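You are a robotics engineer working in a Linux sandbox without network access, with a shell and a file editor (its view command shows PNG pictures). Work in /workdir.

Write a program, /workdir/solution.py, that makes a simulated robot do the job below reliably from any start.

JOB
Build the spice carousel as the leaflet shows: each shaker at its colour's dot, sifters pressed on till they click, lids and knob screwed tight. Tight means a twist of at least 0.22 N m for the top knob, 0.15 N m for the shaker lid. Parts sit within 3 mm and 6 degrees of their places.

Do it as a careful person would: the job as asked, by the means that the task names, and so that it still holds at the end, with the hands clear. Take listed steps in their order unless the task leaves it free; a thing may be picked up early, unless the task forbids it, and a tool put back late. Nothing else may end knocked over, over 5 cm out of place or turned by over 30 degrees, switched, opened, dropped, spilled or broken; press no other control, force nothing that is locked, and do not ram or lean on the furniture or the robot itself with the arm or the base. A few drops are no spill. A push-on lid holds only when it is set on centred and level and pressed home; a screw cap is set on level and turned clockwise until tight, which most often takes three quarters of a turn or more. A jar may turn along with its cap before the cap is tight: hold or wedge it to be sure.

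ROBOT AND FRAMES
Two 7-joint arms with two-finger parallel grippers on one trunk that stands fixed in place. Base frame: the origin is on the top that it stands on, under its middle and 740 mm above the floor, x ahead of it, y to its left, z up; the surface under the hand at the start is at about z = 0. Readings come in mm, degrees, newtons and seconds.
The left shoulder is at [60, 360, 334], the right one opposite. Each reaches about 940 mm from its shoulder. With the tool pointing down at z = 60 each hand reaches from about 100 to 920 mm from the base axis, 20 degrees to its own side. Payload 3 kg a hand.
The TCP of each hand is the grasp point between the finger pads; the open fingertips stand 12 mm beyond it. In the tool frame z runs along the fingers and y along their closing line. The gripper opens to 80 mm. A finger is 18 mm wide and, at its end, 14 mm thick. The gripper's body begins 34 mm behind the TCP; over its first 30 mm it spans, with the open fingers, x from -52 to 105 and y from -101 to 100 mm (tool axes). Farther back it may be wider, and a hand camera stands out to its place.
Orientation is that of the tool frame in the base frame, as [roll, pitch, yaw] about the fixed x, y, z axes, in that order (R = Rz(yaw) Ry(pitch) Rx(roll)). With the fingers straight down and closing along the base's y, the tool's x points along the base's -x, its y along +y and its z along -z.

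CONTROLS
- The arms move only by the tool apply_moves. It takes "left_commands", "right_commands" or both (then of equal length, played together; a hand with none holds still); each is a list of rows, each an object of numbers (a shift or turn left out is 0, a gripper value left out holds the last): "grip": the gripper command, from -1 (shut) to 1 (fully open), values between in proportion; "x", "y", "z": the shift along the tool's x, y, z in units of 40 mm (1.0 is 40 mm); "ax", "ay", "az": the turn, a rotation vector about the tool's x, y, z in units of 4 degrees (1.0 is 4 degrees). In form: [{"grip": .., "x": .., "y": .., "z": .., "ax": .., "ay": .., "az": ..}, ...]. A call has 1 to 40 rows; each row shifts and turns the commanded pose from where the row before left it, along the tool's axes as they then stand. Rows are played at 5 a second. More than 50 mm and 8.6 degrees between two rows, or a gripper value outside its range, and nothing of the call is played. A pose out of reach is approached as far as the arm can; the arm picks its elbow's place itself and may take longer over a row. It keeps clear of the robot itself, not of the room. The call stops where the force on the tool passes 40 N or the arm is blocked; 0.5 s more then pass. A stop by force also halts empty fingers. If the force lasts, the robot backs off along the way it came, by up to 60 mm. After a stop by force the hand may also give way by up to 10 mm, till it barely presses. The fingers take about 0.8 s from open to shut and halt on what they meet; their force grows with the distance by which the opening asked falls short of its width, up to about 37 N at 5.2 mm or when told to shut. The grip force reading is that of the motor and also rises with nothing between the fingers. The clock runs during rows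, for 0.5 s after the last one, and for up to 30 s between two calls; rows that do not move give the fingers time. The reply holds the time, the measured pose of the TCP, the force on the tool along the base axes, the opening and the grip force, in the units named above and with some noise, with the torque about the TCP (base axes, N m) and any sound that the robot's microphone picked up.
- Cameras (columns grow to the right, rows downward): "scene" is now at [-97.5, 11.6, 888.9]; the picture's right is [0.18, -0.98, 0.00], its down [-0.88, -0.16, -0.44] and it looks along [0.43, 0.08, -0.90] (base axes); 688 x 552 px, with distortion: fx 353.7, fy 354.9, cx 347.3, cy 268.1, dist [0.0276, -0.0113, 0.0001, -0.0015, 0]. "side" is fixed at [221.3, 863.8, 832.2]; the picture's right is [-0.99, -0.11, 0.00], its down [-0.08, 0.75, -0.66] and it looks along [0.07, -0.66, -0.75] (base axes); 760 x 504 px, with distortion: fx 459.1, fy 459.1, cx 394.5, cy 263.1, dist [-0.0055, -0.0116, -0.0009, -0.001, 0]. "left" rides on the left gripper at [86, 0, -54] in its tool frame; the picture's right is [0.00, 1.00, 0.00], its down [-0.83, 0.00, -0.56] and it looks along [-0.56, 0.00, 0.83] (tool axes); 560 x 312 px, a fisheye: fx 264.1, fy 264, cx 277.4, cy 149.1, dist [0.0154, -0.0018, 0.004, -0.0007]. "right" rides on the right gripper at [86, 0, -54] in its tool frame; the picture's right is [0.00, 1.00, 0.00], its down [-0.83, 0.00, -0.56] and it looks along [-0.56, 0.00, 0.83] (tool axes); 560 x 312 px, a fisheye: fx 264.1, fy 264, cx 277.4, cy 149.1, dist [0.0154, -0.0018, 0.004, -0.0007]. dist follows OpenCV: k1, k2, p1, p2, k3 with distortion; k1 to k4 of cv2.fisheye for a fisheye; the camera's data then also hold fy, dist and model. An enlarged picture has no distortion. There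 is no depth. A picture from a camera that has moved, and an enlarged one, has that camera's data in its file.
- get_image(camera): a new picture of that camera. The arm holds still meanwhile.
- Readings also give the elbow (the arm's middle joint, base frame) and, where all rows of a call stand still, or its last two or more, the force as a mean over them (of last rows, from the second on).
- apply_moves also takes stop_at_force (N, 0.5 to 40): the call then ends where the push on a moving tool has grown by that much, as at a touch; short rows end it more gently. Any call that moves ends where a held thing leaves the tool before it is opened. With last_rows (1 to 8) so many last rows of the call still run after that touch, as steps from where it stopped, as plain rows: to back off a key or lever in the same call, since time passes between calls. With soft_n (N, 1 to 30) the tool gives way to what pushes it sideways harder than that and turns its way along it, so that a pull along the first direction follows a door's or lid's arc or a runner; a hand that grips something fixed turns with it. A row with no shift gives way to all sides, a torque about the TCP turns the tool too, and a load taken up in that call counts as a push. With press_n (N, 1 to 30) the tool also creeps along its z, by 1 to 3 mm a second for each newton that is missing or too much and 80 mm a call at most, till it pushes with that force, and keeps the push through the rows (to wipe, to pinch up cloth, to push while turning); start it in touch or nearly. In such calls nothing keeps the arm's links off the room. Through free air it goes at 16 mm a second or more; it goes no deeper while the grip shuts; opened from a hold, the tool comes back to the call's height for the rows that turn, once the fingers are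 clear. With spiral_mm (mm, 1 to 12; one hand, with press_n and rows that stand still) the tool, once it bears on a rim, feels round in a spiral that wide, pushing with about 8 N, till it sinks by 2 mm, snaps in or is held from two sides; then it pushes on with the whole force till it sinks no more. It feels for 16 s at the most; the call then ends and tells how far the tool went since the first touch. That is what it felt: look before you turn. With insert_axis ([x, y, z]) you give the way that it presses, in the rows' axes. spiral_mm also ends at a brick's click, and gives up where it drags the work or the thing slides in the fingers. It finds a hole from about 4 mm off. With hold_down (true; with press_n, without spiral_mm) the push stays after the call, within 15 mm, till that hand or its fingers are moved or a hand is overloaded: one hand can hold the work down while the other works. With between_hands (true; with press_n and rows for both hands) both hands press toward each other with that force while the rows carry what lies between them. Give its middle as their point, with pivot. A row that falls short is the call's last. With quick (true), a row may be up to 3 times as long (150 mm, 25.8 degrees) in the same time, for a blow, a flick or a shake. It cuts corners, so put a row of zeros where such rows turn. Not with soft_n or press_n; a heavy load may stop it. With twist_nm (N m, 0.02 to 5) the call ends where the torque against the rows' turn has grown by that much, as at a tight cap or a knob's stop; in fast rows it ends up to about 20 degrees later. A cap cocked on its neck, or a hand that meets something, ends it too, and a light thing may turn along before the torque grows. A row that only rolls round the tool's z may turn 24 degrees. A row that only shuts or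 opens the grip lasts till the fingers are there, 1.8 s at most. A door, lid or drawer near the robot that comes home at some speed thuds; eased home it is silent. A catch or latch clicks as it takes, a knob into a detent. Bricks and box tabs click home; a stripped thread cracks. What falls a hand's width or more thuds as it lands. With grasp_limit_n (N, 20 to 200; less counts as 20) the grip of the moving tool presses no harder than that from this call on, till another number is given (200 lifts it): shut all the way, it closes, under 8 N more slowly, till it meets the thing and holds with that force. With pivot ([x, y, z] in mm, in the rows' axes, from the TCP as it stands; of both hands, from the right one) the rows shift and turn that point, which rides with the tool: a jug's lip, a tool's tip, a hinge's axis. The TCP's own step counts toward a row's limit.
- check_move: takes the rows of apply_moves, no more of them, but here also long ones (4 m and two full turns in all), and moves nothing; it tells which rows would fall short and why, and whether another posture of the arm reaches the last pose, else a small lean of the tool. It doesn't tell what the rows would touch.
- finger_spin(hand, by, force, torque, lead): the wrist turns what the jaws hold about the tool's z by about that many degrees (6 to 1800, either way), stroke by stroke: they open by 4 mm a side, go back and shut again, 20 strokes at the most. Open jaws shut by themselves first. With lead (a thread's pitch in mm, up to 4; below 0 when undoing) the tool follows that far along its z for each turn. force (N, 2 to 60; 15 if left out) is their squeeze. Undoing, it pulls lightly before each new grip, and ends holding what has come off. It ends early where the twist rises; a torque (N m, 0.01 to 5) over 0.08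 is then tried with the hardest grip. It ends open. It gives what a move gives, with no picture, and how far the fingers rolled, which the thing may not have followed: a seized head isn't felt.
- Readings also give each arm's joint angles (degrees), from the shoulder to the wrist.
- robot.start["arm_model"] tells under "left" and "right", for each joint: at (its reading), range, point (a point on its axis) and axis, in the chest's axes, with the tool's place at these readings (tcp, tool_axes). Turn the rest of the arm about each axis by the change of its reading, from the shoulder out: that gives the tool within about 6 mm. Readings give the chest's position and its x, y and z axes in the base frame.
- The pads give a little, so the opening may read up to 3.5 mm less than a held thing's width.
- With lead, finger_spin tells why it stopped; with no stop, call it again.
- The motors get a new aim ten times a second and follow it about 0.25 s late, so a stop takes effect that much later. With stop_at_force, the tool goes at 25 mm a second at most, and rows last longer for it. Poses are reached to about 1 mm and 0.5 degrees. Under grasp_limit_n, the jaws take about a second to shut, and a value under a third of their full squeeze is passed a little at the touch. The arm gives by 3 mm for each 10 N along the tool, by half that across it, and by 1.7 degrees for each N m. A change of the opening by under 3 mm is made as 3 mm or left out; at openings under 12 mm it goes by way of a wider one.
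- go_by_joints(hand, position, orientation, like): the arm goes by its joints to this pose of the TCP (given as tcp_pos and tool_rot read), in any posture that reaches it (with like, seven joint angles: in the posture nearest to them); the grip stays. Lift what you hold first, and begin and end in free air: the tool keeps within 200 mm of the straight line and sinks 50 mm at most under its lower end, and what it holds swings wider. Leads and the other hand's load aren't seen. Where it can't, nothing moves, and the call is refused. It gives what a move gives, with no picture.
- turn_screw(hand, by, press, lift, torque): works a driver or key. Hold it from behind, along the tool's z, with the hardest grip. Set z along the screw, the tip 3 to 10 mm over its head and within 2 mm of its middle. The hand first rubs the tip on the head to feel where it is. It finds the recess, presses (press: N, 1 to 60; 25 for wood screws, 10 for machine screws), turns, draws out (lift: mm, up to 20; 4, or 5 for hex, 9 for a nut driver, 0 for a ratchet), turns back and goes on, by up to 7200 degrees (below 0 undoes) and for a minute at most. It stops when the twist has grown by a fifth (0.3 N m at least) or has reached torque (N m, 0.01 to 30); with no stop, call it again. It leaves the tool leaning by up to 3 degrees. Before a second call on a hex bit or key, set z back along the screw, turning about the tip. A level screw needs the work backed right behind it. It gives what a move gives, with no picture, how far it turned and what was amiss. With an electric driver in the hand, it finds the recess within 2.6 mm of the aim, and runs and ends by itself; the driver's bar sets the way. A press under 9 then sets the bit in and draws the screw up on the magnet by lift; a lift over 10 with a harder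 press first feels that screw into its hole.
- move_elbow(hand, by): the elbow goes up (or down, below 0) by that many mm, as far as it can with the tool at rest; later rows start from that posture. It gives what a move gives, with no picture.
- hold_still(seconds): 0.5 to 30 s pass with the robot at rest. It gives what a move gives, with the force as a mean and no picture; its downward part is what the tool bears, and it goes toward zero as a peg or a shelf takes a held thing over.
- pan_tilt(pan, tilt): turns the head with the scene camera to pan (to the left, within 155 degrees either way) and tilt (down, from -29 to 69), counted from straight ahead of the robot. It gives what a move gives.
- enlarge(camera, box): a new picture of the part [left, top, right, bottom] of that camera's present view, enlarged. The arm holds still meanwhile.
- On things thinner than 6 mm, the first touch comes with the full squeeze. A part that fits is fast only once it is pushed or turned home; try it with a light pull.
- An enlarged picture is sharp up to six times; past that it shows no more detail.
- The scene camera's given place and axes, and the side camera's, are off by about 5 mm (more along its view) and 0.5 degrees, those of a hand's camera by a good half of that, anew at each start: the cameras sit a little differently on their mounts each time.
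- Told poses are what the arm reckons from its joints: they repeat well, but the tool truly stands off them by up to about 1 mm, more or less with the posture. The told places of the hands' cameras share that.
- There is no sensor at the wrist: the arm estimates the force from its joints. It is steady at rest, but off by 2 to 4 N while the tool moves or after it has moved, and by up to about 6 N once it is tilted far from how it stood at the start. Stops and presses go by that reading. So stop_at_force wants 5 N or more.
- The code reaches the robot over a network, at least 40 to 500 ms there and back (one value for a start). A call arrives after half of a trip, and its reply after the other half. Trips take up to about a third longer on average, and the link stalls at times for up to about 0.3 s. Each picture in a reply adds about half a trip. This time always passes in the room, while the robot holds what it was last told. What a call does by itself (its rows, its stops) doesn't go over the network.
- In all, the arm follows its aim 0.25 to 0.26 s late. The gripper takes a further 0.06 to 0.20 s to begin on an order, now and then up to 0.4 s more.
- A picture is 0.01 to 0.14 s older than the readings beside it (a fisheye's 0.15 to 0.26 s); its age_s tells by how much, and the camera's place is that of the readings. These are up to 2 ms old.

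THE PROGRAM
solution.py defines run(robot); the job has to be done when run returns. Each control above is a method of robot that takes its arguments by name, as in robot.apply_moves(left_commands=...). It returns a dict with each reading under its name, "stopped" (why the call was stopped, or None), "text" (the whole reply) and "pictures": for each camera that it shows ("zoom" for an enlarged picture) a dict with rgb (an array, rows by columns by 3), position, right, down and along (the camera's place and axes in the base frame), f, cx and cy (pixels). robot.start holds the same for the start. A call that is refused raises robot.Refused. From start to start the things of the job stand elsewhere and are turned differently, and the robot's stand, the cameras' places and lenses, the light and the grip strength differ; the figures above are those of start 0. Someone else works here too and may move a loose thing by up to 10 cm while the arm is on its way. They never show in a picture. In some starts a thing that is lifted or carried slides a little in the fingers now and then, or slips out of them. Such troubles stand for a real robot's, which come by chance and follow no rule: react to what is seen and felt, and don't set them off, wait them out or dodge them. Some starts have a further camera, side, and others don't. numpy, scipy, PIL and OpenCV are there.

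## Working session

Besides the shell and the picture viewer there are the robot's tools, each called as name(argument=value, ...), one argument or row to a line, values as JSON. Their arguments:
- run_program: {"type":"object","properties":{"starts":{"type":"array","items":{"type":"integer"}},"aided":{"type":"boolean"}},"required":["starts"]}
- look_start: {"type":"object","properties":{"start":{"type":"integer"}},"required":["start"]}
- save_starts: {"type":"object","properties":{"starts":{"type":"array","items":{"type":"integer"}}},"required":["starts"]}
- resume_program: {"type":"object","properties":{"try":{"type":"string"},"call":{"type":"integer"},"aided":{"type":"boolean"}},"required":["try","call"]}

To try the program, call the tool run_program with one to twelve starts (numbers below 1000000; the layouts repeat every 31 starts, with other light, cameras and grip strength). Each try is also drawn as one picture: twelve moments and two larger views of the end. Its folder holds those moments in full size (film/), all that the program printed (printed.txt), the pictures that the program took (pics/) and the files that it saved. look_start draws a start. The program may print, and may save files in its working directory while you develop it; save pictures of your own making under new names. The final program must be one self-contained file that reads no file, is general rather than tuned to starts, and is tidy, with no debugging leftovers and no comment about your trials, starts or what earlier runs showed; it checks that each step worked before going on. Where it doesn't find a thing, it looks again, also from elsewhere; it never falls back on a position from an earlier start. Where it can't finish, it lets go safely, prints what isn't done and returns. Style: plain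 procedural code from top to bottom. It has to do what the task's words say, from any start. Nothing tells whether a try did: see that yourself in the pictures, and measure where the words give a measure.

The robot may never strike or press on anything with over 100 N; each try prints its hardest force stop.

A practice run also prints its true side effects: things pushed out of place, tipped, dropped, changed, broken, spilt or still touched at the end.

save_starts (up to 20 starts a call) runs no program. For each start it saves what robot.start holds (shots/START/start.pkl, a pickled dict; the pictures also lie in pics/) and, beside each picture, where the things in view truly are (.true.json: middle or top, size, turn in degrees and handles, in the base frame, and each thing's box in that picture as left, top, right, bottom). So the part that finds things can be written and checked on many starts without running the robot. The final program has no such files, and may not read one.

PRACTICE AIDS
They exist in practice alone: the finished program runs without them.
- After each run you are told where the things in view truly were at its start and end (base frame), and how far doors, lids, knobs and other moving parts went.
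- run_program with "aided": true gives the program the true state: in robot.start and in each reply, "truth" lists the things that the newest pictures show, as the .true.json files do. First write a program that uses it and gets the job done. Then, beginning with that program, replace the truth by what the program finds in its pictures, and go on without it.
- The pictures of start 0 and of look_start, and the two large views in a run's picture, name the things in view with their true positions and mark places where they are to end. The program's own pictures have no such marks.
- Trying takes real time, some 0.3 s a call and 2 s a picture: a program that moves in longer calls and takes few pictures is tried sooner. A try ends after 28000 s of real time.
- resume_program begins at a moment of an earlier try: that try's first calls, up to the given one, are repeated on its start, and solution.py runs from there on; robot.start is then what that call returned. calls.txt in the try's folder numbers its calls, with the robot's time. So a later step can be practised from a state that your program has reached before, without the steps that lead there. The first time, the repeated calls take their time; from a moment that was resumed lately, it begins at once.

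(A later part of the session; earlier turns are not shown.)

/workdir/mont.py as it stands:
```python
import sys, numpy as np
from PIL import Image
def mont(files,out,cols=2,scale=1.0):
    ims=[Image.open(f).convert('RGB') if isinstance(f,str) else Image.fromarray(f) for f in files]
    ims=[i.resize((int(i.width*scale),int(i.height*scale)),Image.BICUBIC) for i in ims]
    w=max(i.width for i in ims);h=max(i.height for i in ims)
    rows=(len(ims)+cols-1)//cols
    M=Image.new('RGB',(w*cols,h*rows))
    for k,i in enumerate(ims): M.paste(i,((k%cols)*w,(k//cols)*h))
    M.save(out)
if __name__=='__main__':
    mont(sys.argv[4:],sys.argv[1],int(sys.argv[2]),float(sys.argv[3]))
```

run_program(
  starts=[0],
)

```text
start 0: the program ran to its end; ended at 193 s after 164 calls; force stops 0; side effects: none; picture: runs/005_start0/film.png
truly, at the start (base frame, mm): carousel foot middle [227.0, 332.0, 79.0], turned 83.0 degrees; glide ring middle [164.0, 153.0, 5.0], turned 142.0 degrees; jar rack middle [448.0, 515.0, 31.0], turned -6.0 degrees; handle sleeve middle [317.0, 208.0, 30.0], turned -165.0 degrees; cumin shaker middle [389.0, -247.0, 42.0], turned -124.0 degrees; chilli shaker middle [498.0, 112.0, 42.0], turned -37.0 degrees; garlic shaker middle [517.0, -303.0, 42.0], turned -119.0 degrees; oregano shaker middle [386.0, -86.0, 42.0], turned 131.0 degrees; paprika shaker middle [636.0, -132.0, 42.0], turned -167.0 degrees; top knob middle [431.0, 285.0, 12.0], turned -143.0 degrees; sifter middle [287.0, 149.0, 5.0], turned 104.0 degrees; shaker lid middle [331.0, 72.0, 12.0], turned 147.0 degrees; sifter middle [120.0, -2.0, 5.0], turned -167.0 degrees; shaker lid middle [310.0, -28.0, 12.0], turned -169.0 degrees; sifter middle [130.0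, -133.0, 5.0], turned -99.0 degrees; shaker lid middle [459.0, -170.0, 12.0], turned 154.0 degrees
truly, at the end (base frame, mm): carousel foot middle [227.0, 332.0, 79.0], turned 83.0 degrees; glide ring middle [164.0, 153.0, 5.0], turned 142.0 degrees; jar rack middle [448.0, 515.0, 31.0], turned -6.0 degrees; handle sleeve middle [317.0, 208.0, 30.0], turned -165.0 degrees; cumin shaker middle [389.0, -247.0, 42.0], turned -124.0 degrees; chilli shaker middle [498.0, 112.0, 42.0], turned -37.0 degrees; garlic shaker middle [517.0, -303.0, 42.0], turned -119.0 degrees; oregano shaker middle [386.0, -86.0, 42.0], turned 131.0 degrees; paprika shaker middle [636.0, -132.0, 42.0], turned -167.0 degrees; top knob middle [431.0, 285.0, 12.0], turned -143.0 degrees; sifter middle [287.0, 149.0, 5.0], turned 104.0 degrees; shaker lid middle [331.0, 72.0, 12.0], turned 147.0 degrees; sifter middle [120.0, -2.0, 5.0], turned -167.0 degrees; shaker lid middle [310.0, -28.0, 12.0], turned -169.0 degrees; sifter middle [130.0, -133.0, 5.0], turned -99.0 degrees; shaker lid middle [459.0, -170.0, 12.0], turned 154.0 degrees
2, -160.1] F [1.7, 0.3, 1.9] M [0.01, -0.15, -0.12] gap 80.0 0.0 q [-25.8, 3.1, 4.5, 121.7, -0.9, 84.3, -1.0] stop None
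0 t 155.4 [466.7, 521.9, 269.4] [-179.9, -29.2, -160.0] F [0.5, 0.6, 2.8] M [0.04, -0.3, -0.11] gap 80.0 0.1 q [-25.8, 3.1, 4.5, 121.8, -0.8, 84.3, -1.0] stop None
goj left [414.2 422.2 260. ] [-10.  -27.8   0.  158.    0.3  49.9  59.8] dt 2.2
     t 159.3 [413.8, 421.8, 260.0] [-179.9, -0.3, -109.8] F [0.7, 1.8, 0.9] M [-0.13, -0.09, -0.15] gap 80.0 0.1 q [-10.8, -27.9, 0.8, 158.1, 0.9, 49.9, 59.5] stop None
1 t 161.3 [414.2, 422.1, 249.5] [-180.0, -0.3, -109.9] F [0.3, 1.4, 1.7] M [0.06, -0.05, -0.27] gap 80.0 0.1 q [-10.8, -26.6, 0.9, 158.8, 0.9, 47.9, 59.4] stop None
goj left [362.4 564.4 260. ] [-34.  -26.7   0.  157.1  -0.3  49.7 -63.8] dt 3.7
     t 166.7 [362.6, 564.1, 259.7] [-179.9, -0.2, 150.1] F [0.6, 1.4, 2.1] M [-0.01, -0.08, -0.23] gap 80.0 0.1 q [-32.3, -26.7, -1.6, 157.2, -1.1, 49.7, -63.0] stop None
2 t 168.7 [362.5, 564.6, 249.5] [-179.9, -0.2, 150.1] F [1.8, 0.6, 2.1] M [0.1, -0.04, 0.05] gap 80.0 0.0 q [-32.3, -25.5, -1.8, 157.9, -1.2, 47.8, -63.0] stop None
goj left [448.  613.8 260. ] [ -33.1   -8.9    0.   140.3   -0.3   48.4 -122.9] dt 2.3
     t 172.7 [448.7, 613.8, 259.8] [-179.9, -0.3, 90.1] F [0.0, -0.4, 1.4] M [-0.03, -0.1, -0.26] gap 80.0 0.1 q [-30.5, -8.8, -2.5, 140.2, -1.0, 48.5, -122.3] stop None
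3 t 174.7 [447.4, 613.6, 249.8] [-179.9, -0.3, 90.2] F [1.1, 1.1, 1.5] M [-0.19, -0.2, -0.18] gap 80.0 0.1 q [-30.5, -8.0, -2.6, 141.0, -0.9, 46.9, -122.3] stop None
goj left [481.8 422.2 260. ] [ -8.5 -15.2   0.  146.9   0.4  48.3 101.3] dt 6.1
     t 182.4 [481.7, 422.1, 260.0] [-179.9, -0.2, -70.0] F [-0.2, 0.5, 1.8] M [-0.23, -0.12, -0.12] gap 80.0 0.0 q [-9.8, -15.3, 1.4, 147.0, 0.8, 48.1, 101.0] stop None
4 t 184.4 [481.6, 422.3, 249.2] [-179.9, -0.2, -70.1] F [0.4, 0.9, 3.3] M [-0.24, -0.08, -0.17] gap 80.0 0.0 q [-9.8, -14.2, 1.4, 147.8, 0.8, 46.3, 100.9] stop None
no ik left [np.float64(447.99999999999994), np.float64(306.24545171078404), 260] [ 21.51 -13.31   0.   145.76 -36.15  67.05 131.79]
goj left [397.2 496.5 260. ] [-22.  -26.9   0.  157.2  -0.   49.9  -2. ] dt 3.2
     t 190.1 [397.6, 496.2, 260.0] [-179.9, -0.3, -160.2] F [1.6, 0.5, 1.4] M [0.02, 0.05, -0.23] gap 80.0 0.1 q [-21.4, -26.8, -0.7, 157.2, -0.3, 49.9, -2.0] stop None
6 t 192.3 [396.6, 497.5, 182.6] [-179.9, -0.3, -159.6] F [1.0, 1.1, 0.8] M [-0.02, -0.03, -0.04] gap 80.0 0.1 q [-21.3, -16.1, -1.0, 161.7, -0.4, 34.7, -1.5] stop None
```

```bash
cd /workdir; d=$(ls -d runs/* | tail -1); cat $d/printed.txt | sed 's/F \[.*gap/gap/' | cut -c1-170 | head -75; cd $d; python3 ../../mont.py ../../v/a.png 5 0.7 o_*.png;  python3 ../../mont.py ../../v/b.png 5 0.7 r?.png c*_s.png
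```

```text
goj left [450 600 330] [-31.6 -15.1   0.  135.6  -0.   59.5  -1.6] dt 1.7
     t 3.1 [449.9, 600.8, 330.4] [-179.8, 0.0, -150.0] gap 80.0 0.1 q [-31.4, -15.1, -0.3, 135.5, 0.1, 59.7, -1.7] stop None
goj right [400 -80 300] [ 39.5 -16.2   0.  141.4  -0.   54.9  39.5] dt 1.6
     t 4.7 [400.0, -79.9, 299.7] [180.0, 0.1, -180.0] gap 80.0 0.2 q [38.0, -16.2, 1.5, 141.4, 0.4, 54.8, 39.1] stop None
 t 5.8 [399.9, -79.8, 299.6] [180.0, 0.0, -180.0] gap 80.0 0.1 q [38.0, -16.2, 1.5, 141.4, 0.5, 54.9, 39.1] stop None
 t 7.4 [399.9, -79.8, 299.6] [180.0, 0.0, -180.0] gap 80.0 0.0 q [38.0, -16.2, 1.5, 141.4, 0.5, 54.9, 39.1] stop None
fix t 8.3 [399.9, -79.8, 299.6] [180.0, 0.0, -180.0] gap 80.0 0.1 q [38.0, -16.2, 1.5, 141.4, 0.5, 54.9, 39.1] stop None
fix t 9.1 [400.1, -80.8, 300.8] [180.0, 0.0, -180.0] gap 80.0 0.2 q [37.9, -16.4, 1.4, 141.3, 0.5, 55.0, 39.0] stop None
fix t 10.0 [399.8, -79.8, 299.9] [180.0, 0.0, -180.0] gap 80.0 0.1 q [37.9, -16.2, 1.5, 141.4, 0.5, 54.9, 39.1] stop None
0.2 t 10.8 [399.8, -79.8, 300.0] [180.0, 0.0, -180.0] gap 80.0 0.0 q [37.9, -16.2, 1.5, 141.4, 0.5, 54.9, 39.1] stop None
0.2 t 11.6 [399.8, -79.8, 300.0] [180.0, 0.0, -180.0] gap 80.0 0.0 q [37.9, -16.2, 1.5, 141.4, 0.5, 54.9, 39.1] stop None
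0.2 t 12.5 [399.8, -79.8, 300.0] [180.0, 0.0, -180.0] gap 80.0 0.0 q [37.9, -16.2, 1.5, 141.4, 0.5, 54.9, 39.1] stop None
0.5 t 13.3 [399.0, -80.0, 299.7] [180.0, 0.0, -180.0] gap 80.0 0.1 q [38.0, -16.4, 1.6, 141.5, 0.5, 54.8, 39.2] stop None
-0.5 t 14.2 [400.1, -79.7, 299.8] [180.0, 0.0, -180.0] gap 80.0 0.1 q [37.9, -16.2, 1.5, 141.4, 0.5, 54.9, 39.1] stop None
-0.2 t 15.0 [399.6, -79.7, 299.9] [180.0, 0.0, -180.0] gap 80.0 0.0 q [37.9, -16.3, 1.6, 141.4, 0.5, 54.8, 39.1] stop None
0 t 15.8 [399.6, -79.7, 299.9] [180.0, 0.0, -180.0] gap 80.0 0.1 q [37.9, -16.3, 1.6, 141.4, 0.5, 54.8, 39.1] stop None
0 t 16.7 [399.6, -79.7, 299.9] [180.0, 0.0, -180.0] gap 80.0 0.1 q [37.9, -16.3, 1.6, 141.4, 0.5, 54.8, 39.1] stop None
far t 18.3 [400.2, 20.4, 249.3] [-179.9, -0.2, -140.0] gap 80.0 0.1 q [43.8, -0.2, 4.4, 131.8, -0.1, 48.6, 8.4] stop None
far t 19.2 [400.3, 20.0, 250.6] [-179.9, -0.1, -140.3] gap 80.0 0.1 q [43.8, -0.4, 4.4, 131.9, 0.0, 48.6, 8.5] stop None
back t 20.8 [400.6, -81.0, 299.8] [179.5, 0.3, 180.0] gap 80.0 0.1 q [36.8, -16.6, 2.4, 141.8, 1.1, 54.1, 38.5] stop None
back t 21.7 [399.3, -79.6, 299.7] [-179.8, -0.1, -179.8] gap 80.0 0.1 q [36.9, -16.1, 2.7, 141.3, 0.8, 55.1, 38.7] stop None
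goj right [245.2  59.5 229.2] [ 66.2  -6.4   0.  142.7   0.   44.    1.2] dt 1.7
     t 23.4 [245.1, 59.7, 228.6] [180.0, -0.4, -114.9] gap 80.0 0.0 q [62.3, -6.3, 3.9, 142.7, 0.7, 44.0, 0.6] stop None
goj right [194.2 115.2 229.2] [ 74.2  -0.9   0.  136.2   0.3  44.9  54. ] dt 2.9
     t 27.4 [194.2, 115.2, 228.9] [-179.7, -0.2, -160.1] gap 80.0 0.0 q [63.3, -0.8, 10.9, 136.0, 0.2, 45.1, 54.2] stop None
refused it found no way there; nothing moved
no ik right [253.21 241.83 229.18] [  72.17   20.34    0.    106.75    0.21   52.69 -217.96]
goj right [320.8  56.2 229.2] [ 58.   -1.3   0.  136.7  -0.3  44.8 -51.8] dt 4.2
     t 32.7 [320.8, 56.0, 229.2] [179.9, -0.3, -70.0] gap 80.0 0.0 q [54.4, -1.2, 3.5, 136.6, -0.1, 45.0, -51.9] stop None
goj right [379.8 115.2 229.2] [  56.1   11.1    0.   120.3   -0.3   48.5 -103.7] dt 2.9
     t 36.8 [379.9, 115.2, 228.9] [179.6, -0.2, -19.9] gap 80.0 0.2 q [50.7, 11.4, 5.6, 119.9, -1.8, 49.1, -102.7] stop None
goj right [379.8 182.8 229.2] [  59.5   20.     0.   107.3   -0.2   52.5 -140.3] dt 2.5
     t 40.4 [379.7, 182.8, 228.8] [-180.0, -0.1, 19.8] gap 80.0 0.1 q [56.4, 20.2, 3.4, 107.1, -1.5, 52.7, -139.3] stop None
goj right [288.7 152.7 220.9] [ 65.8  23.4   0.  100.4   0.3  80.4   0.7] dt 5.0
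     t 46.5 [288.1, 152.7, 220.6] [-179.9, -24.1, -115.0] gap 80.0 0.0 q [67.1, 23.3, -1.3, 100.6, 0.7, 80.2, 0.4] stop None
goj right [290.9 147.6 220.9] [ 59.4  12.3   0.  120.1  29.2  56.   61.1] dt 3.2
     t 50.8 [291.3, 147.6, 220.5] [179.7, -24.3, 159.8] gap 80.0 0.2 q [61.3, 12.3, -2.0, 120.3, 29.9, 55.8, 60.7] stop None
goj right [283.4 151.1 220.9] [ 72.6  12.7   0.  119.4 -28.6  57.  -59.7] dt 4.5
     t 56.4 [283.2, 150.7, 220.5] [-179.9, -24.3, -29.8] gap 80.0 0.1 q [71.4, 12.6, 1.3, 119.6, -29.0, 56.9, -59.5] stop None
goj right [205.1 -26.5 225.6] [ 66.5 -28.9   0.  170.5  -1.   22.7   2.4] dt 3.2
     t 60.8 [205.1, -26.8, 225.0] [179.7, 15.8, -115.2] gap 80.0 0.0 q [65.3, -28.9, 1.6, 170.6, 1.3, 22.5, 0.8] stop None
goj right [293.1 162.2 161.8] [65.8 29.7  0.  99.9  0.4 74.7  0.7] dt 3.7
     t 65.6 [293.1, 162.0, 161.9] [-179.8, -24.3, -115.0] gap 80.0 0.0 q [64.8, 29.7, 1.2, 99.9, -0.4, 74.7, 1.1] stop None
goj right [429.3  30.1 260. ] [ 47.9  -3.5   0.  147.2  10.7   5.7 -12.5] dt 2.7
     t 71.5 [428.9, 30.2, 260.1] [179.9, 30.8, -129.8] gap 80.0 0.1 q [51.4, -3.6, -3.5, 147.3, 10.6, 5.6, -12.6] stop None
jarA t 73.9 [430.1, 30.2, 144.8] [-180.0, 30.5, -130.3] gap 80.0 0.2 q [25.3, 17.2, 29.7, 143.2, 46.2, -13.0, -46.2] stop None
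goj right [446.7  50.9 260. ] [ 47.8   0.5   0.  142.2   9.6   6.7 -11.4] dt 1.0
     t 76.6 [447.2, 50.5, 259.8] [180.0, 30.4, -130.4] gap 80.0 0.0 q [48.6, 0.5, -0.9, 142.0, 8.4, 7.1, -10.1] stop None
jarB t 79.0 [446.8, 51.6, 152.6] [179.9, 31.1, -129.8] gap 80.0 0.1 q [34.2, 17.2, 17.1, 141.4, 25.7, -10.0, -27.6] stop None
goj right [516.4 133.9 260. ] [ 47.7  54.5   0.   42.7  -1.2 112.   -2.5] dt 3.6
     t 84.4 [516.3, 133.7, 259.8] [179.9, -29.3, -129.8] gap 80.0 0.1 q [48.4, 54.5, -1.6, 42.8, -0.2, 111.9, -3.1] stop None
jarC t 86.7 [516.6, 133.8, 210.3] [179.9, -29.2, -130.3] gap 80.0 0.1 q [48.2, 54.2, -1.3, 50.6, -0.1, 104.4, -2.5] stop None
goj right [470. 112. 260.] [ 49.2  16.9   0.  107.1  -0.7  55.6  49.5] dt 2.6
     t 90.8 [470.1, 111.7, 260.2] [179.9, 0.7, 179.9] gap 80.0 0.1 q [50.4, 16.8, -1.4, 107.2, -0.1, 55.5, 49.2] stop None
jarD t 93.0 [469.6, 112.3, 180.6] [180.0, 0.7, -180.0] gap 80.0 0.0 q [50.0, 23.2, -0.9, 110.4, -0.2, 46.0, 49.3] stop None
goj right [502.9  84.4 260. ] [ 45.   17.3   0.  106.5   0.7  55.8 -55.4] dt 3.3
     t 97.8 [502.6, 84.6, 259.6] [179.8, 0.6, -79.9] gap 80.0 0.0 q [44.7, 17.4, 0.3, 106.3, 0.7, 56.1, -55.5] stop None
jarE t 100.0 [503.4, 84.5, 181.5] [180.0, 0.8, -80.0] gap 80.0 0.0 q [44.1, 23.6, 0.9, 109.6, 0.4, 46.4, -55.4] stop None
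goj right [339.2  81.8 260. ] [ 56.7  14.3   0.  108.    2.8  81.9   5.7] dt 2.3
     t 103.7 [339.1, 81.6, 259.7] [179.9, -24.1, -129.9] gap 80.0 0.0 q [54.4, 14.2, 2.5, 108.2, 2.2, 81.5, 6.0] stop None
lidA t 106.1 [338.8, 81.7, 174.3] [-179.8, -24.3, -129.9] gap 80.0 0.0 q [57.3, 20.8, -0.5, 112.1, 2.9, 71.3, 5.2] stop None
goj right [462.9  -4.1 260. ] [  32.9   10.8    0.   115.7   28.7   71.2 -130.9] dt 4.1
     t 111.8 [462.7, -3.9, 259.9] [-180.0, 30.6, -30.1] gap 80.0 0.1 q [29.9, 10.7, 3.1, 115.8, 28.1, 70.8, -130.4] stop None
lidB t 114.3 [462.4, -4.1, 127.9] [179.8, 30.8, -30.0] gap 80.0 0.1 q [31.4, 23.4, 2.8, 118.7, 31.8, 57.0, -138.0] stop None
goj right [418.9  72.9 260. ] [  41.9   12.4    0.   114.    31.7   67.5 -124.2] dt 1.1
     t 117.3 [418.4, 73.2, 260.1] [179.7, 30.7, -30.1] gap 80.0 0.0 q [39.8, 12.5, 2.2, 113.8, 31.1, 67.6, -123.6] stop None
sifA t 119.9 [419.4, 73.0, 120.4] [179.8, 30.8, -30.0] gap 80.0 0.1 q [40.3, 26.0, 3.0, 116.3, 35.7, 53.5, -132.5] stop None
goj right [317.  236.6 260. ] [ 70.   42.4   0.   64.2  -9.8 101.  -19.5] dt 3.3
     t 125.0 [317.2, 236.5, 259.7] [179.9, -29.2, -90.1] gap 80.0 0.0 q [69.8, 42.4, 0.2, 64.3, -9.8, 101.0, -19.4] stop None
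sleeveA t 127.2 [317.3, 236.7, 190.6] [179.8, -29.2, -90.0] gap 80.0 0.0 q [69.3, 45.2, 0.8, 69.5, -10.1, 93.0, -18.1] stop None
no ik right [np.float64(435.37455748075934), np.float64(297.0189978984926), 260] None
no ik right [np.float64(217.50789317523302), np.float64(348.4408112913677), np.float64(261.55610656545525)] None
refused it found no way there; nothing moved
goj right [308.4 302.4 260. ] [  60.9   36.     0.    79.8   36.8   74.3 -112.6] dt 3.0
     t 134.3 [308.4, 302.3, 260.1] [179.9, 35.9, -19.9] gap 80.0 0.0 q [58.3, 36.1, 3.5, 79.8, 34.9, 73.8, -111.8] stop None
```

View /workdir/v/a.png

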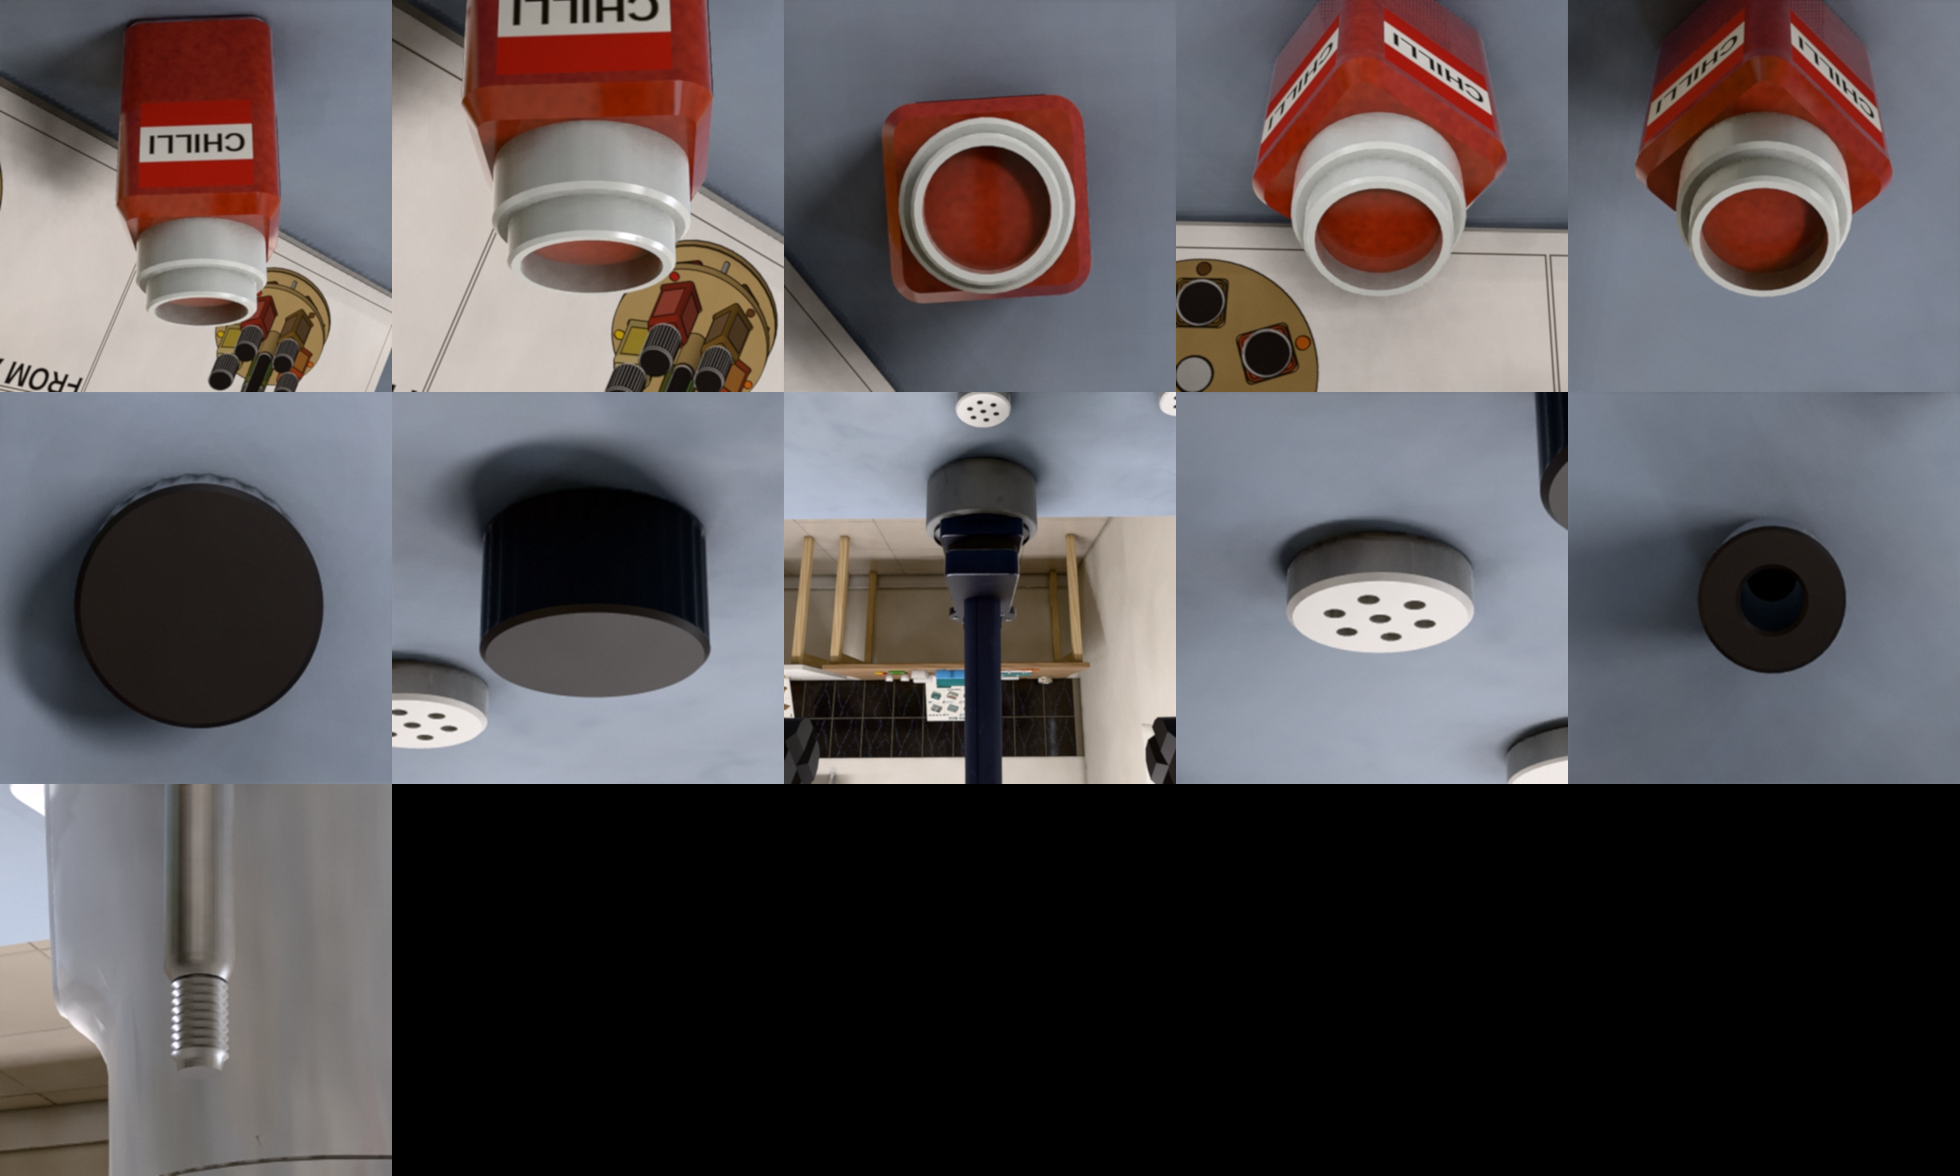

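View /workdir/v/b.png

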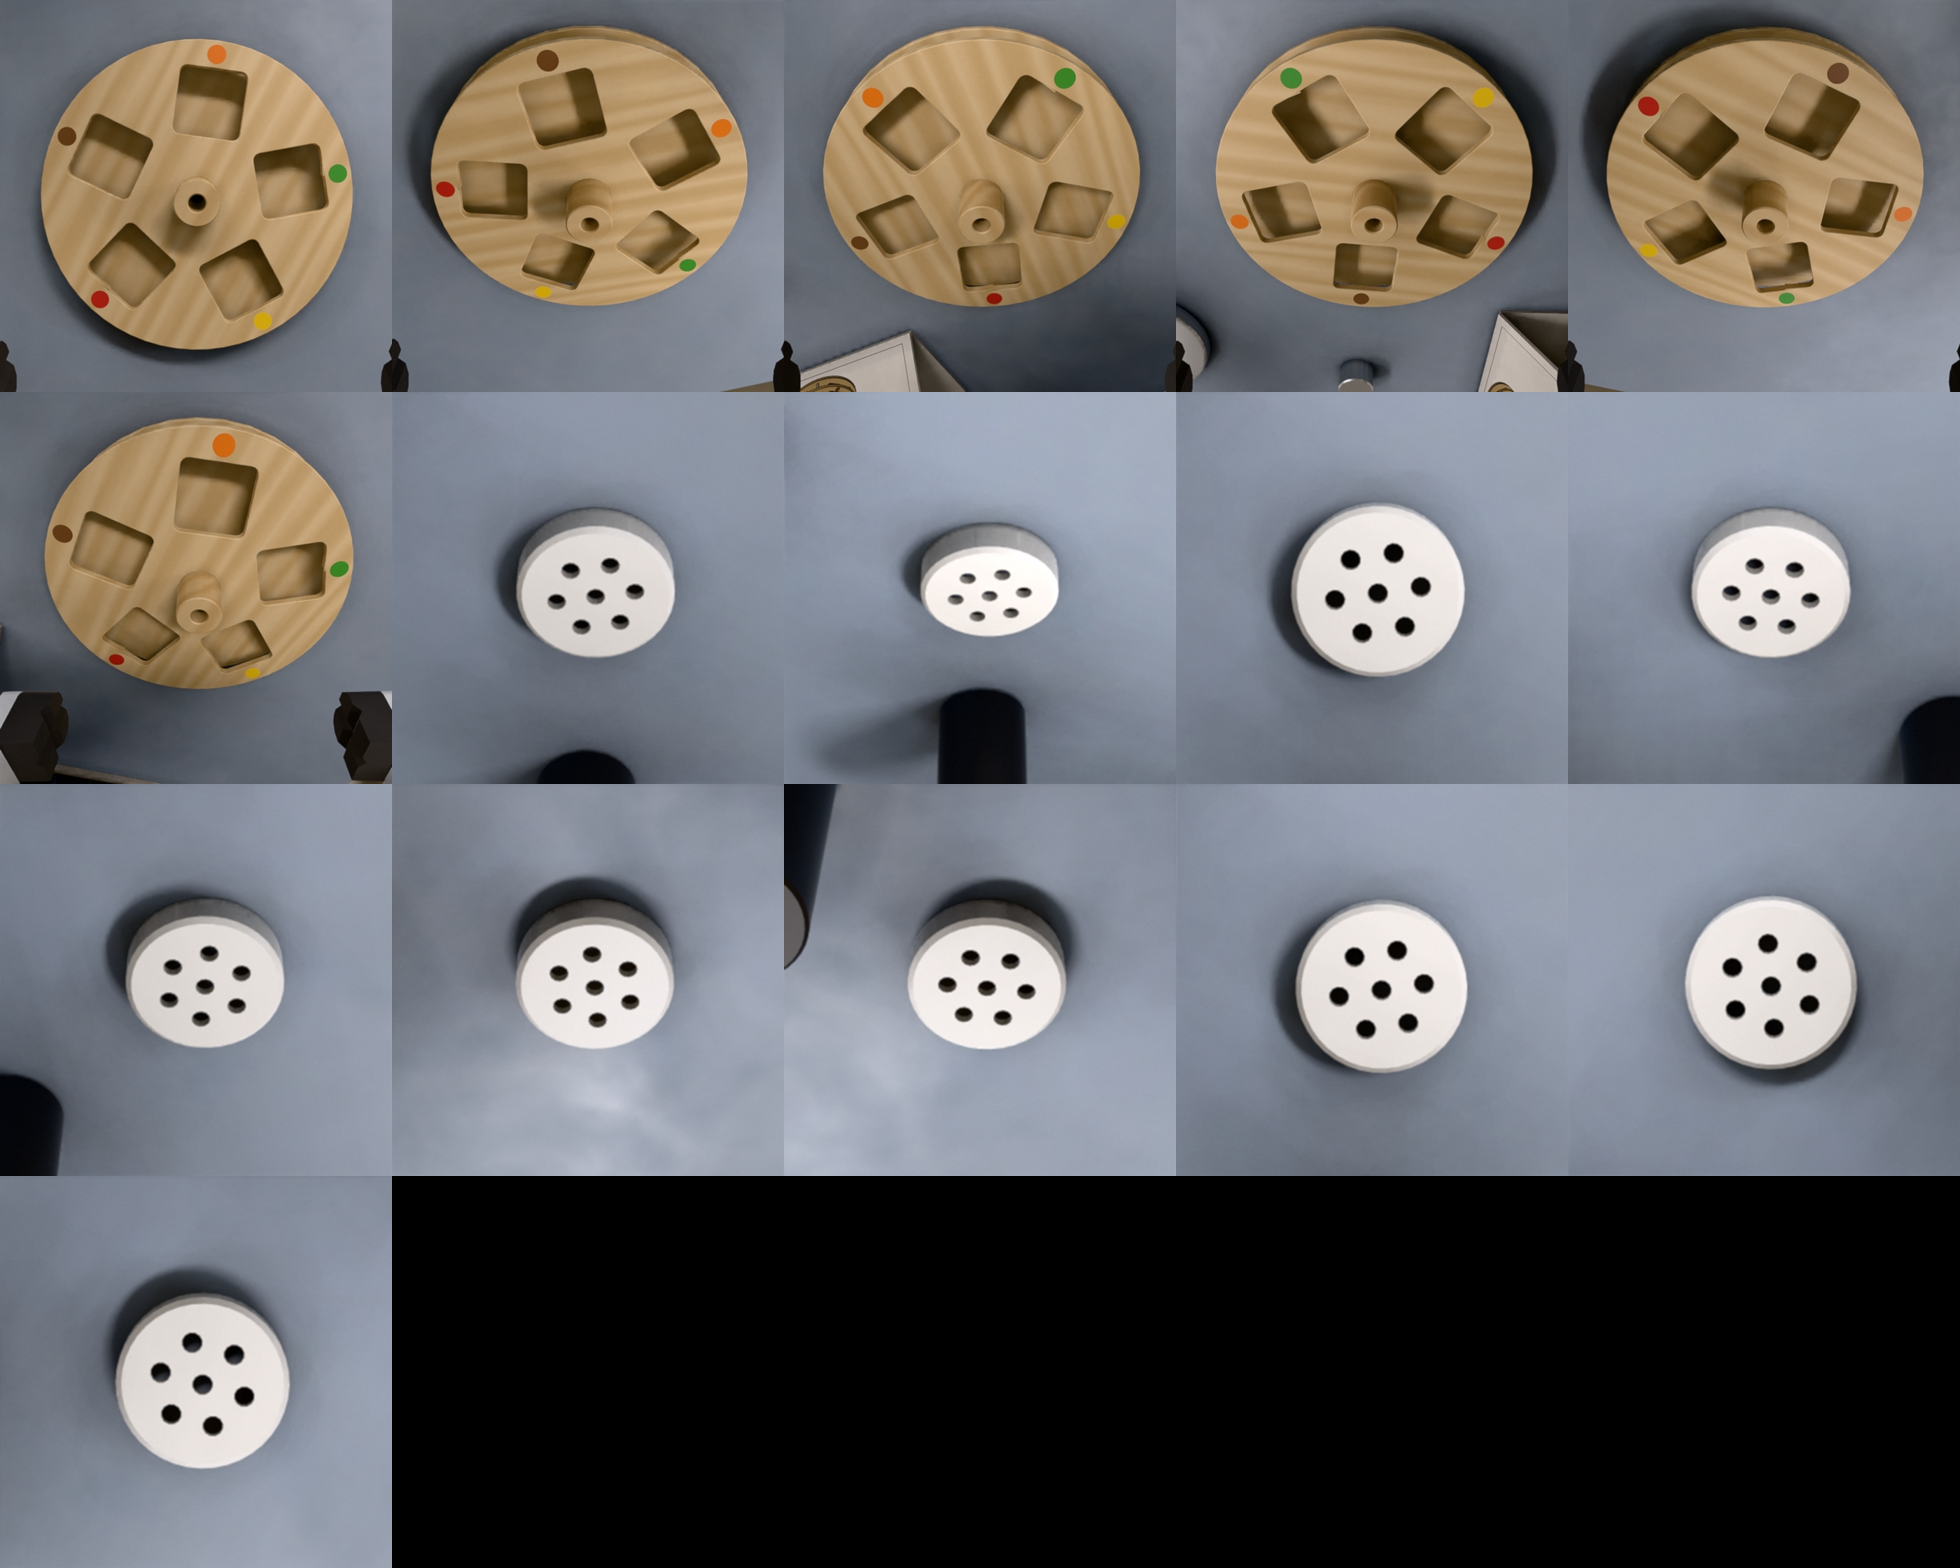

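```bash
cd /workdir; cat > dev/meas.py <<'EOF'
import numpy as np, cv2, pickle, glob
from scipy.spatial.transform import Rotation as Rot
from scipy.optimize import least_squares
from scipy import ndimage as ndi
from PIL import Image
np.set_printoptions(precision=2,suppress=True,linewidth=170)
def load(f): return pickle.load(open(f,'rb'))
def cam(p,d=np.zeros(6)):
    R=np.c_[p['right'],p['down'],p['along']]; u,_,vt=np.linalg.svd(R); R=u@vt
    return np.array(p['position'])+R@d[:3], R@Rot.from_rotvec(np.radians(d[3:6])).as_matrix()
def proj(p,P,d=np.zeros(6)):
    c,R=cam(p,d); v=(np.asarray(P,float)-c)@R
    return v[...,:2]/v[...,2:]*p['f']+[p['cx'],p['cy']]
def ray(p,uv,d=np.zeros(6)):
    c,R=cam(p,d); uv=np.asarray(uv,float)
    v=np.concatenate([(uv-[p['cx'],p['cy']])/p['f'],np.ones(uv.shape[:-1]+(1,))],-1)@R.T
    return c,v
def onz(p,uv,z,d=np.zeros(6)):
    c,v=ray(p,uv,d); return c+v*((z-c[2])/v[...,2:])
EOF
python3 - <<'EOF'
exec(open('dev/meas.py').read())
obs=[]
for f in sorted(glob.glob('runs/005_start0/c*_s.pkl')):
    p=load(f); g=p['rgb'].mean(2); g=cv2.GaussianBlur(g,(0,0),1)
    top=np.percentile(g,97); m=g>0.82*top
    lab,n=ndi.label(m); k=np.argmax(np.bincount(lab.ravel())[1:])+1; m=lab==k
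    holes=ndi.binary_fill_holes(m)&~m; lab,n=ndi.label(holes)
    ar=np.bincount(lab.ravel())[1:]; ids=np.argsort(-ar)[:7]+1
    c=np.array(ndi.center_of_mass(holes,lab,ids))[:,::-1]
    W=onz(p,c,10); ctr=W.mean(0); o=np.argsort(np.linalg.norm(W-ctr,axis=1)); 
    rest=o[1:]; a=(np.degrees(np.arctan2(*(W[rest]-ctr)[:,1::-1].T))-104+30)%360
    order=np.r_[o[0],rest[np.argsort(a)]]
    print(f[-9:],p['f'],W[o[0]],np.linalg.norm(W[rest]-W[o[0]],axis=1).mean().round(2),np.sort(a)[0].round(1)-30)
    obs.append((p,c[order]))
def res(x):
    d=x[:6]; C=x[6:9]; r=x[9]; a=np.radians(x[10]+60*np.arange(6))
    P=np.vstack([C,C+r*np.c_[np.cos(a),np.sin(a),0*a]])
    return np.concatenate([((proj(p,P,d)-c)/p['f']*np.linalg.norm(C-p['position'])).ravel() for p,c in obs])
s=least_squares(res,np.r_[np.zeros(6),287,149,10,9,104])
print(s.x, np.sqrt((s.fun**2).mean())); print(s.fun.reshape(len(obs),7,2).mean(1).T)
print(np.sqrt(np.diag(np.linalg.inv(s.jac.T@s.jac)))*0.1*7**.5)
for p,c in obs[:3]:
    t,R=p['tcp']; cc,RR=cam(p); print(R.T@(cc-t), Rot.from_matrix(R.T@RR).as_euler('xyz',degrees=True))
EOF
```

```text
/c0_s.pkl 2089.0 [286.92 150.25  10.  ] 8.99 -0.3000000000000007
c10_s.pkl 2089.0 [286.85 150.91  10.  ] 9.02 -0.3999999999999986
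c11_s.pkl 1670.7 [286.77 149.79  10.  ] 8.95 -0.3000000000000007
/c1_s.pkl 2089.0 [287.34 149.99  10.  ] 8.99 -0.1999999999999993
/c4_s.pkl 2089.0 [285.92 149.73  10.  ] 8.98 -0.10000000000000142
/c5_s.pkl 2089.0 [285.9  148.69  10.  ] 8.97 0.0
/c6_s.pkl 2089.0 [286.58 148.18  10.  ] 8.96 -0.1999999999999993
/c7_s.pkl 2059.4 [286.88 149.89  10.  ] 8.95 -0.3000000000000007
/c8_s.pkl 2059.4 [287.96 149.45  10.  ] 8.95 -0.1999999999999993
/c9_s.pkl 2089.0 [286.01 148.88  10.  ] 8.95 -0.1999999999999993
[  0.2    0.5   -0.78   0.24  -0.16   0.89 287.02 149.1    9.73   8.98 102.89] 0.09303473088402417
[[ 0.14 -0.05 -0.07 -0.02 -0.09 -0.05  0.01  0.18 -0.02 -0.05]
 [-0.1  -0.1  -0.06  0.22 -0.07 -0.    0.11  0.06 -0.02 -0.04]]
[0.3  0.49 8.43 0.1  0.05 1.18 0.04 0.04 0.29 0.25 1.19]
[ 86.92  -0.33 -54.29] [-34.35   0.    90.15]
[ 86.55  -0.22 -54.53] [-34.27  -0.    90.08]
[ 86.26  -0.03 -54.21] [-34.32   0.05  90.08]
```

```bash
cd /workdir; python3 - <<'EOF'
exec(open('dev/meas.py').read())
for f in sorted(glob.glob('runs/005_start0/c*.pkl')+glob.glob('runs/005_start0/r*.pkl'))[:34]:
    p=load(f)
    t,R=p['tcp']; cc,RR=cam(p); print(f[16:],R.T@(cc-t), Rot.from_matrix(R.T@RR).as_euler('xyz',degrees=True),p['f'],p['cx'],p['cy'])
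EOF
```

```text
c0_s.pkl [ 86.92  -0.33 -54.29] [-34.35   0.    90.15] 2089.0 282.8 280.3
c0_w.pkl [ 86.92  -0.33 -54.29] [-34.35   0.    90.15] 412.7 280.8 280.1
c10_s.pkl [ 86.55  -0.22 -54.53] [-34.27  -0.    90.08] 2089.0 290.9 284.9
c10_w.pkl [ 86.59  -0.13 -54.54] [-34.28  -0.    90.08] 488.0 283.5 280.1
c11_s.pkl [ 86.26  -0.03 -54.21] [-34.32   0.05  90.08] 1670.7 279.0 283.9
c11_w.pkl [ 86.26  -0.03 -54.21] [-34.32   0.05  90.08] 287.2 279.6 266.0
c1_s.pkl [ 86.58  -0.23 -54.3 ] [-34.26   0.08  90.1 ] 2089.0 274.8 288.4
c1_w.pkl [ 86.58  -0.23 -54.3 ] [-34.26   0.08  90.1 ] 412.4 278.3 282.4
c4_s.pkl [ 86.49  -0.07 -54.35] [-34.25  -0.03  90.07] 2089.0 286.9 280.3
c4_w.pkl [ 86.49  -0.07 -54.35] [-34.25  -0.03  90.07] 412.7 282.0 280.1
c5_s.pkl [ 86.3    0.34 -54.4 ] [-34.21  -0.06  90.12] 2089.0 290.9 284.4
c5_w.pkl [ 86.3    0.34 -54.3 ] [-34.21  -0.06  90.12] 413.2 283.2 281.3
c6_s.pkl [ 86.2    0.15 -54.3 ] [-34.11  -0.02  90.05] 2089.0 282.8 288.4
c6_w.pkl [ 86.23   0.05 -54.4 ] [-34.11  -0.02  90.05] 412.3 280.8 282.5
c7_s.pkl [ 86.51  -0.45 -54.31] [-34.25  -0.05  90.05] 2059.4 287.3 288.3
c7_w.pkl [ 86.51  -0.45 -54.31] [-34.25  -0.05  90.05] 367.2 282.0 273.2
c8_s.pkl [ 86.01  -0.39 -54.54] [-34.22   0.07  90.02] 2059.4 291.2 284.3
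c8_w.pkl [ 86.01  -0.39 -54.54] [-34.22   0.07  90.02] 367.2 284.2 273.1
c9_s.pkl [ 86.31   0.32 -54.29] [-34.16  -0.07  90.09] 2089.0 283.3 288.4
c9_w.pkl [ 86.36   0.41 -54.27] [-34.16  -0.07  90.09] 368.7 280.8 273.1
r0.pkl [ 87.43  -0.25 -54.24] [-34.29   0.1   90.07] 678.4 281.0 283.3
r0_h.pkl [ 87.43  -0.25 -54.24] [-34.29   0.1   90.07] 1733.1 282.7 273.5
r1.pkl [ 86.88   0.35 -54.65] [-34.29  -0.04  90.14] 678.8 281.0 280.1
r1_h.pkl [ 86.88   0.35 -54.65] [-34.29  -0.04  90.14] 1730.5 285.7 219.7
r2.pkl [ 86.28  -1.04 -54.9 ] [-34.22   0.07  90.06] 678.4 281.0 283.3
r2_h.pkl [ 86.28  -1.04 -54.9 ] [-34.22   0.07  90.06] 1727.9 282.7 223.1
r3.pkl [ 85.39  -0.6  -54.55] [-34.13   0.05  90.11] 678.4 281.0 283.3
r3_h.pkl [ 85.39  -0.6  -54.55] [-34.13   0.05  90.11] 1748.7 279.4 222.4
r4.pkl [ 86.49   0.94 -54.4 ] [-34.22  -0.07  90.07] 678.4 281.0 283.3
r4_h.pkl [ 86.49   0.94 -54.4 ] [-34.22  -0.07  90.07] 1727.9 282.7 223.1
r6.pkl [ 86.98  -0.82 -54.54] [-34.25   0.06  90.1 ] 493.3 284.7 280.1
r6_h.pkl [ 86.98  -0.82 -54.54] [-34.25   0.06  90.12] 1285.4 289.8 215.9
```

```bash
cd /workdir; cat >> dev/meas.py <<'EOF'
def sifter_holes(p):
    g=p['rgb'].mean(2); g=cv2.GaussianBlur(g,(0,0),1)
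    top=np.percentile(g,97); m=g>0.82*top
    lab,n=ndi.label(m); k=np.argmax(np.bincount(lab.ravel())[1:])+1; m=lab==k
    holes=ndi.binary_fill_holes(m)&~m; lab,n=ndi.label(holes)
    ar=np.bincount(lab.ravel())[1:]; ids=np.argsort(-ar)[:7]+1
    c=np.array(ndi.center_of_mass(holes,lab,ids))[:,::-1]
    W=onz(p,c,10); ctr=W.mean(0); o=np.argsort(np.linalg.norm(W-ctr,axis=1)); 
    return c[o[0]]
EOF
python3 - <<'EOF'
exec(open('dev/meas.py').read())
M=np.array([86.4,0,-54.35]); MR=Rot.from_euler('xyz',[-34.25,0,90.08],degrees=True).as_matrix()
for mode in ('cam','tcp','mix'):
  obs=[]
  for f in sorted(glob.glob('runs/005_start0/c*_s.pkl')):
    p=load(f); t,R=p['tcp']; cc,RR=cam(p)
    if mode=='cam': print('base-frame diff',cc-RR@MR.T@M-t, np.degrees(Rot.from_matrix(RR@MR.T@R.T).as_rotvec()))
    if mode=='tcp':
        p['position']=t+R@M; p['right'],p['down'],p['along']=(R@MR).T
    if mode=='mix':
        p['position']=t+RR@MR.T@M
    obs.append((p,sifter_holes(p)))
  def res(x):
    d=x[:6]; C=x[6:9]
    return np.r_[np.concatenate([((proj(p,C,d)-c)/p['f']*np.linalg.norm(C-p['position'])).ravel() for p,c in obs]),d[:3]*0.03,d[3:]*0.3]
  s=least_squares(res,np.r_[np.zeros(6),287,149,10])
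  print(mode,s.x, np.sqrt((s.fun[:-6]**2).mean())); print(s.fun[:-6].reshape(len(obs),2).T)
EOF
```

```text
base-frame diff [ 0.22 -0.57  0.1 ] [ 0.09 -0.04 -0.07]
base-frame diff [ 0.13 -0.25  0.17] [ 0.02 -0.01 -0.  ]
base-frame diff [ 0.07  0.17 -0.12] [ 0.08  0.01 -0.02]
base-frame diff [-0.1  -0.23 -0.03] [ 0.08  0.02 -0.02]
base-frame diff [ 0.11 -0.06 -0.  ] [ 0.01 -0.03  0.01]
base-frame diff [-0.13 -0.19 -0.02] [ 0.04 -0.06 -0.04]
base-frame diff [-0.01 -0.19 -0.26] [ 0.06 -0.12  0.03]
base-frame diff [ 0.36 -0.29  0.01] [-0.01 -0.03  0.05]
base-frame diff [ 0.29 -0.36 -0.02] [ 0.09 -0.    0.02]
base-frame diff [-0.05 -0.25 -0.18] [ 0.01 -0.11  0.02]
cam [  0.21   0.45  -0.06   0.23  -0.16   0.07 287.02 149.1    9.74] 0.0942240010289687
[[ 0.15 -0.05 -0.05 -0.01 -0.09 -0.05  0.01  0.17 -0.02 -0.05]
 [-0.09 -0.12 -0.05  0.23 -0.06 -0.02  0.13  0.06 -0.03 -0.04]]
tcp [  0.95   1.28  -2.43   0.42  -0.28  -0.04 286.68 149.09   9.33] 0.10285809477367805
[[-0.13  0.08  0.16  0.14  0.02 -0.02  0.04 -0.16 -0.16  0.03]
 [-0.02  0.06  0.08 -0.07  0.02  0.17 -0.18 -0.06  0.06 -0.05]]
mix [  0.66   1.07  -0.24   0.32  -0.25  -0.02 286.93 149.35   9.85] 0.08909030196783915
[[-0.04  0.05  0.07  0.13 -0.12  0.03 -0.02 -0.07 -0.05  0.03]
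 [-0.28  0.07  0.07  0.02  0.04  0.11  0.    0.    0.04 -0.08]]
```

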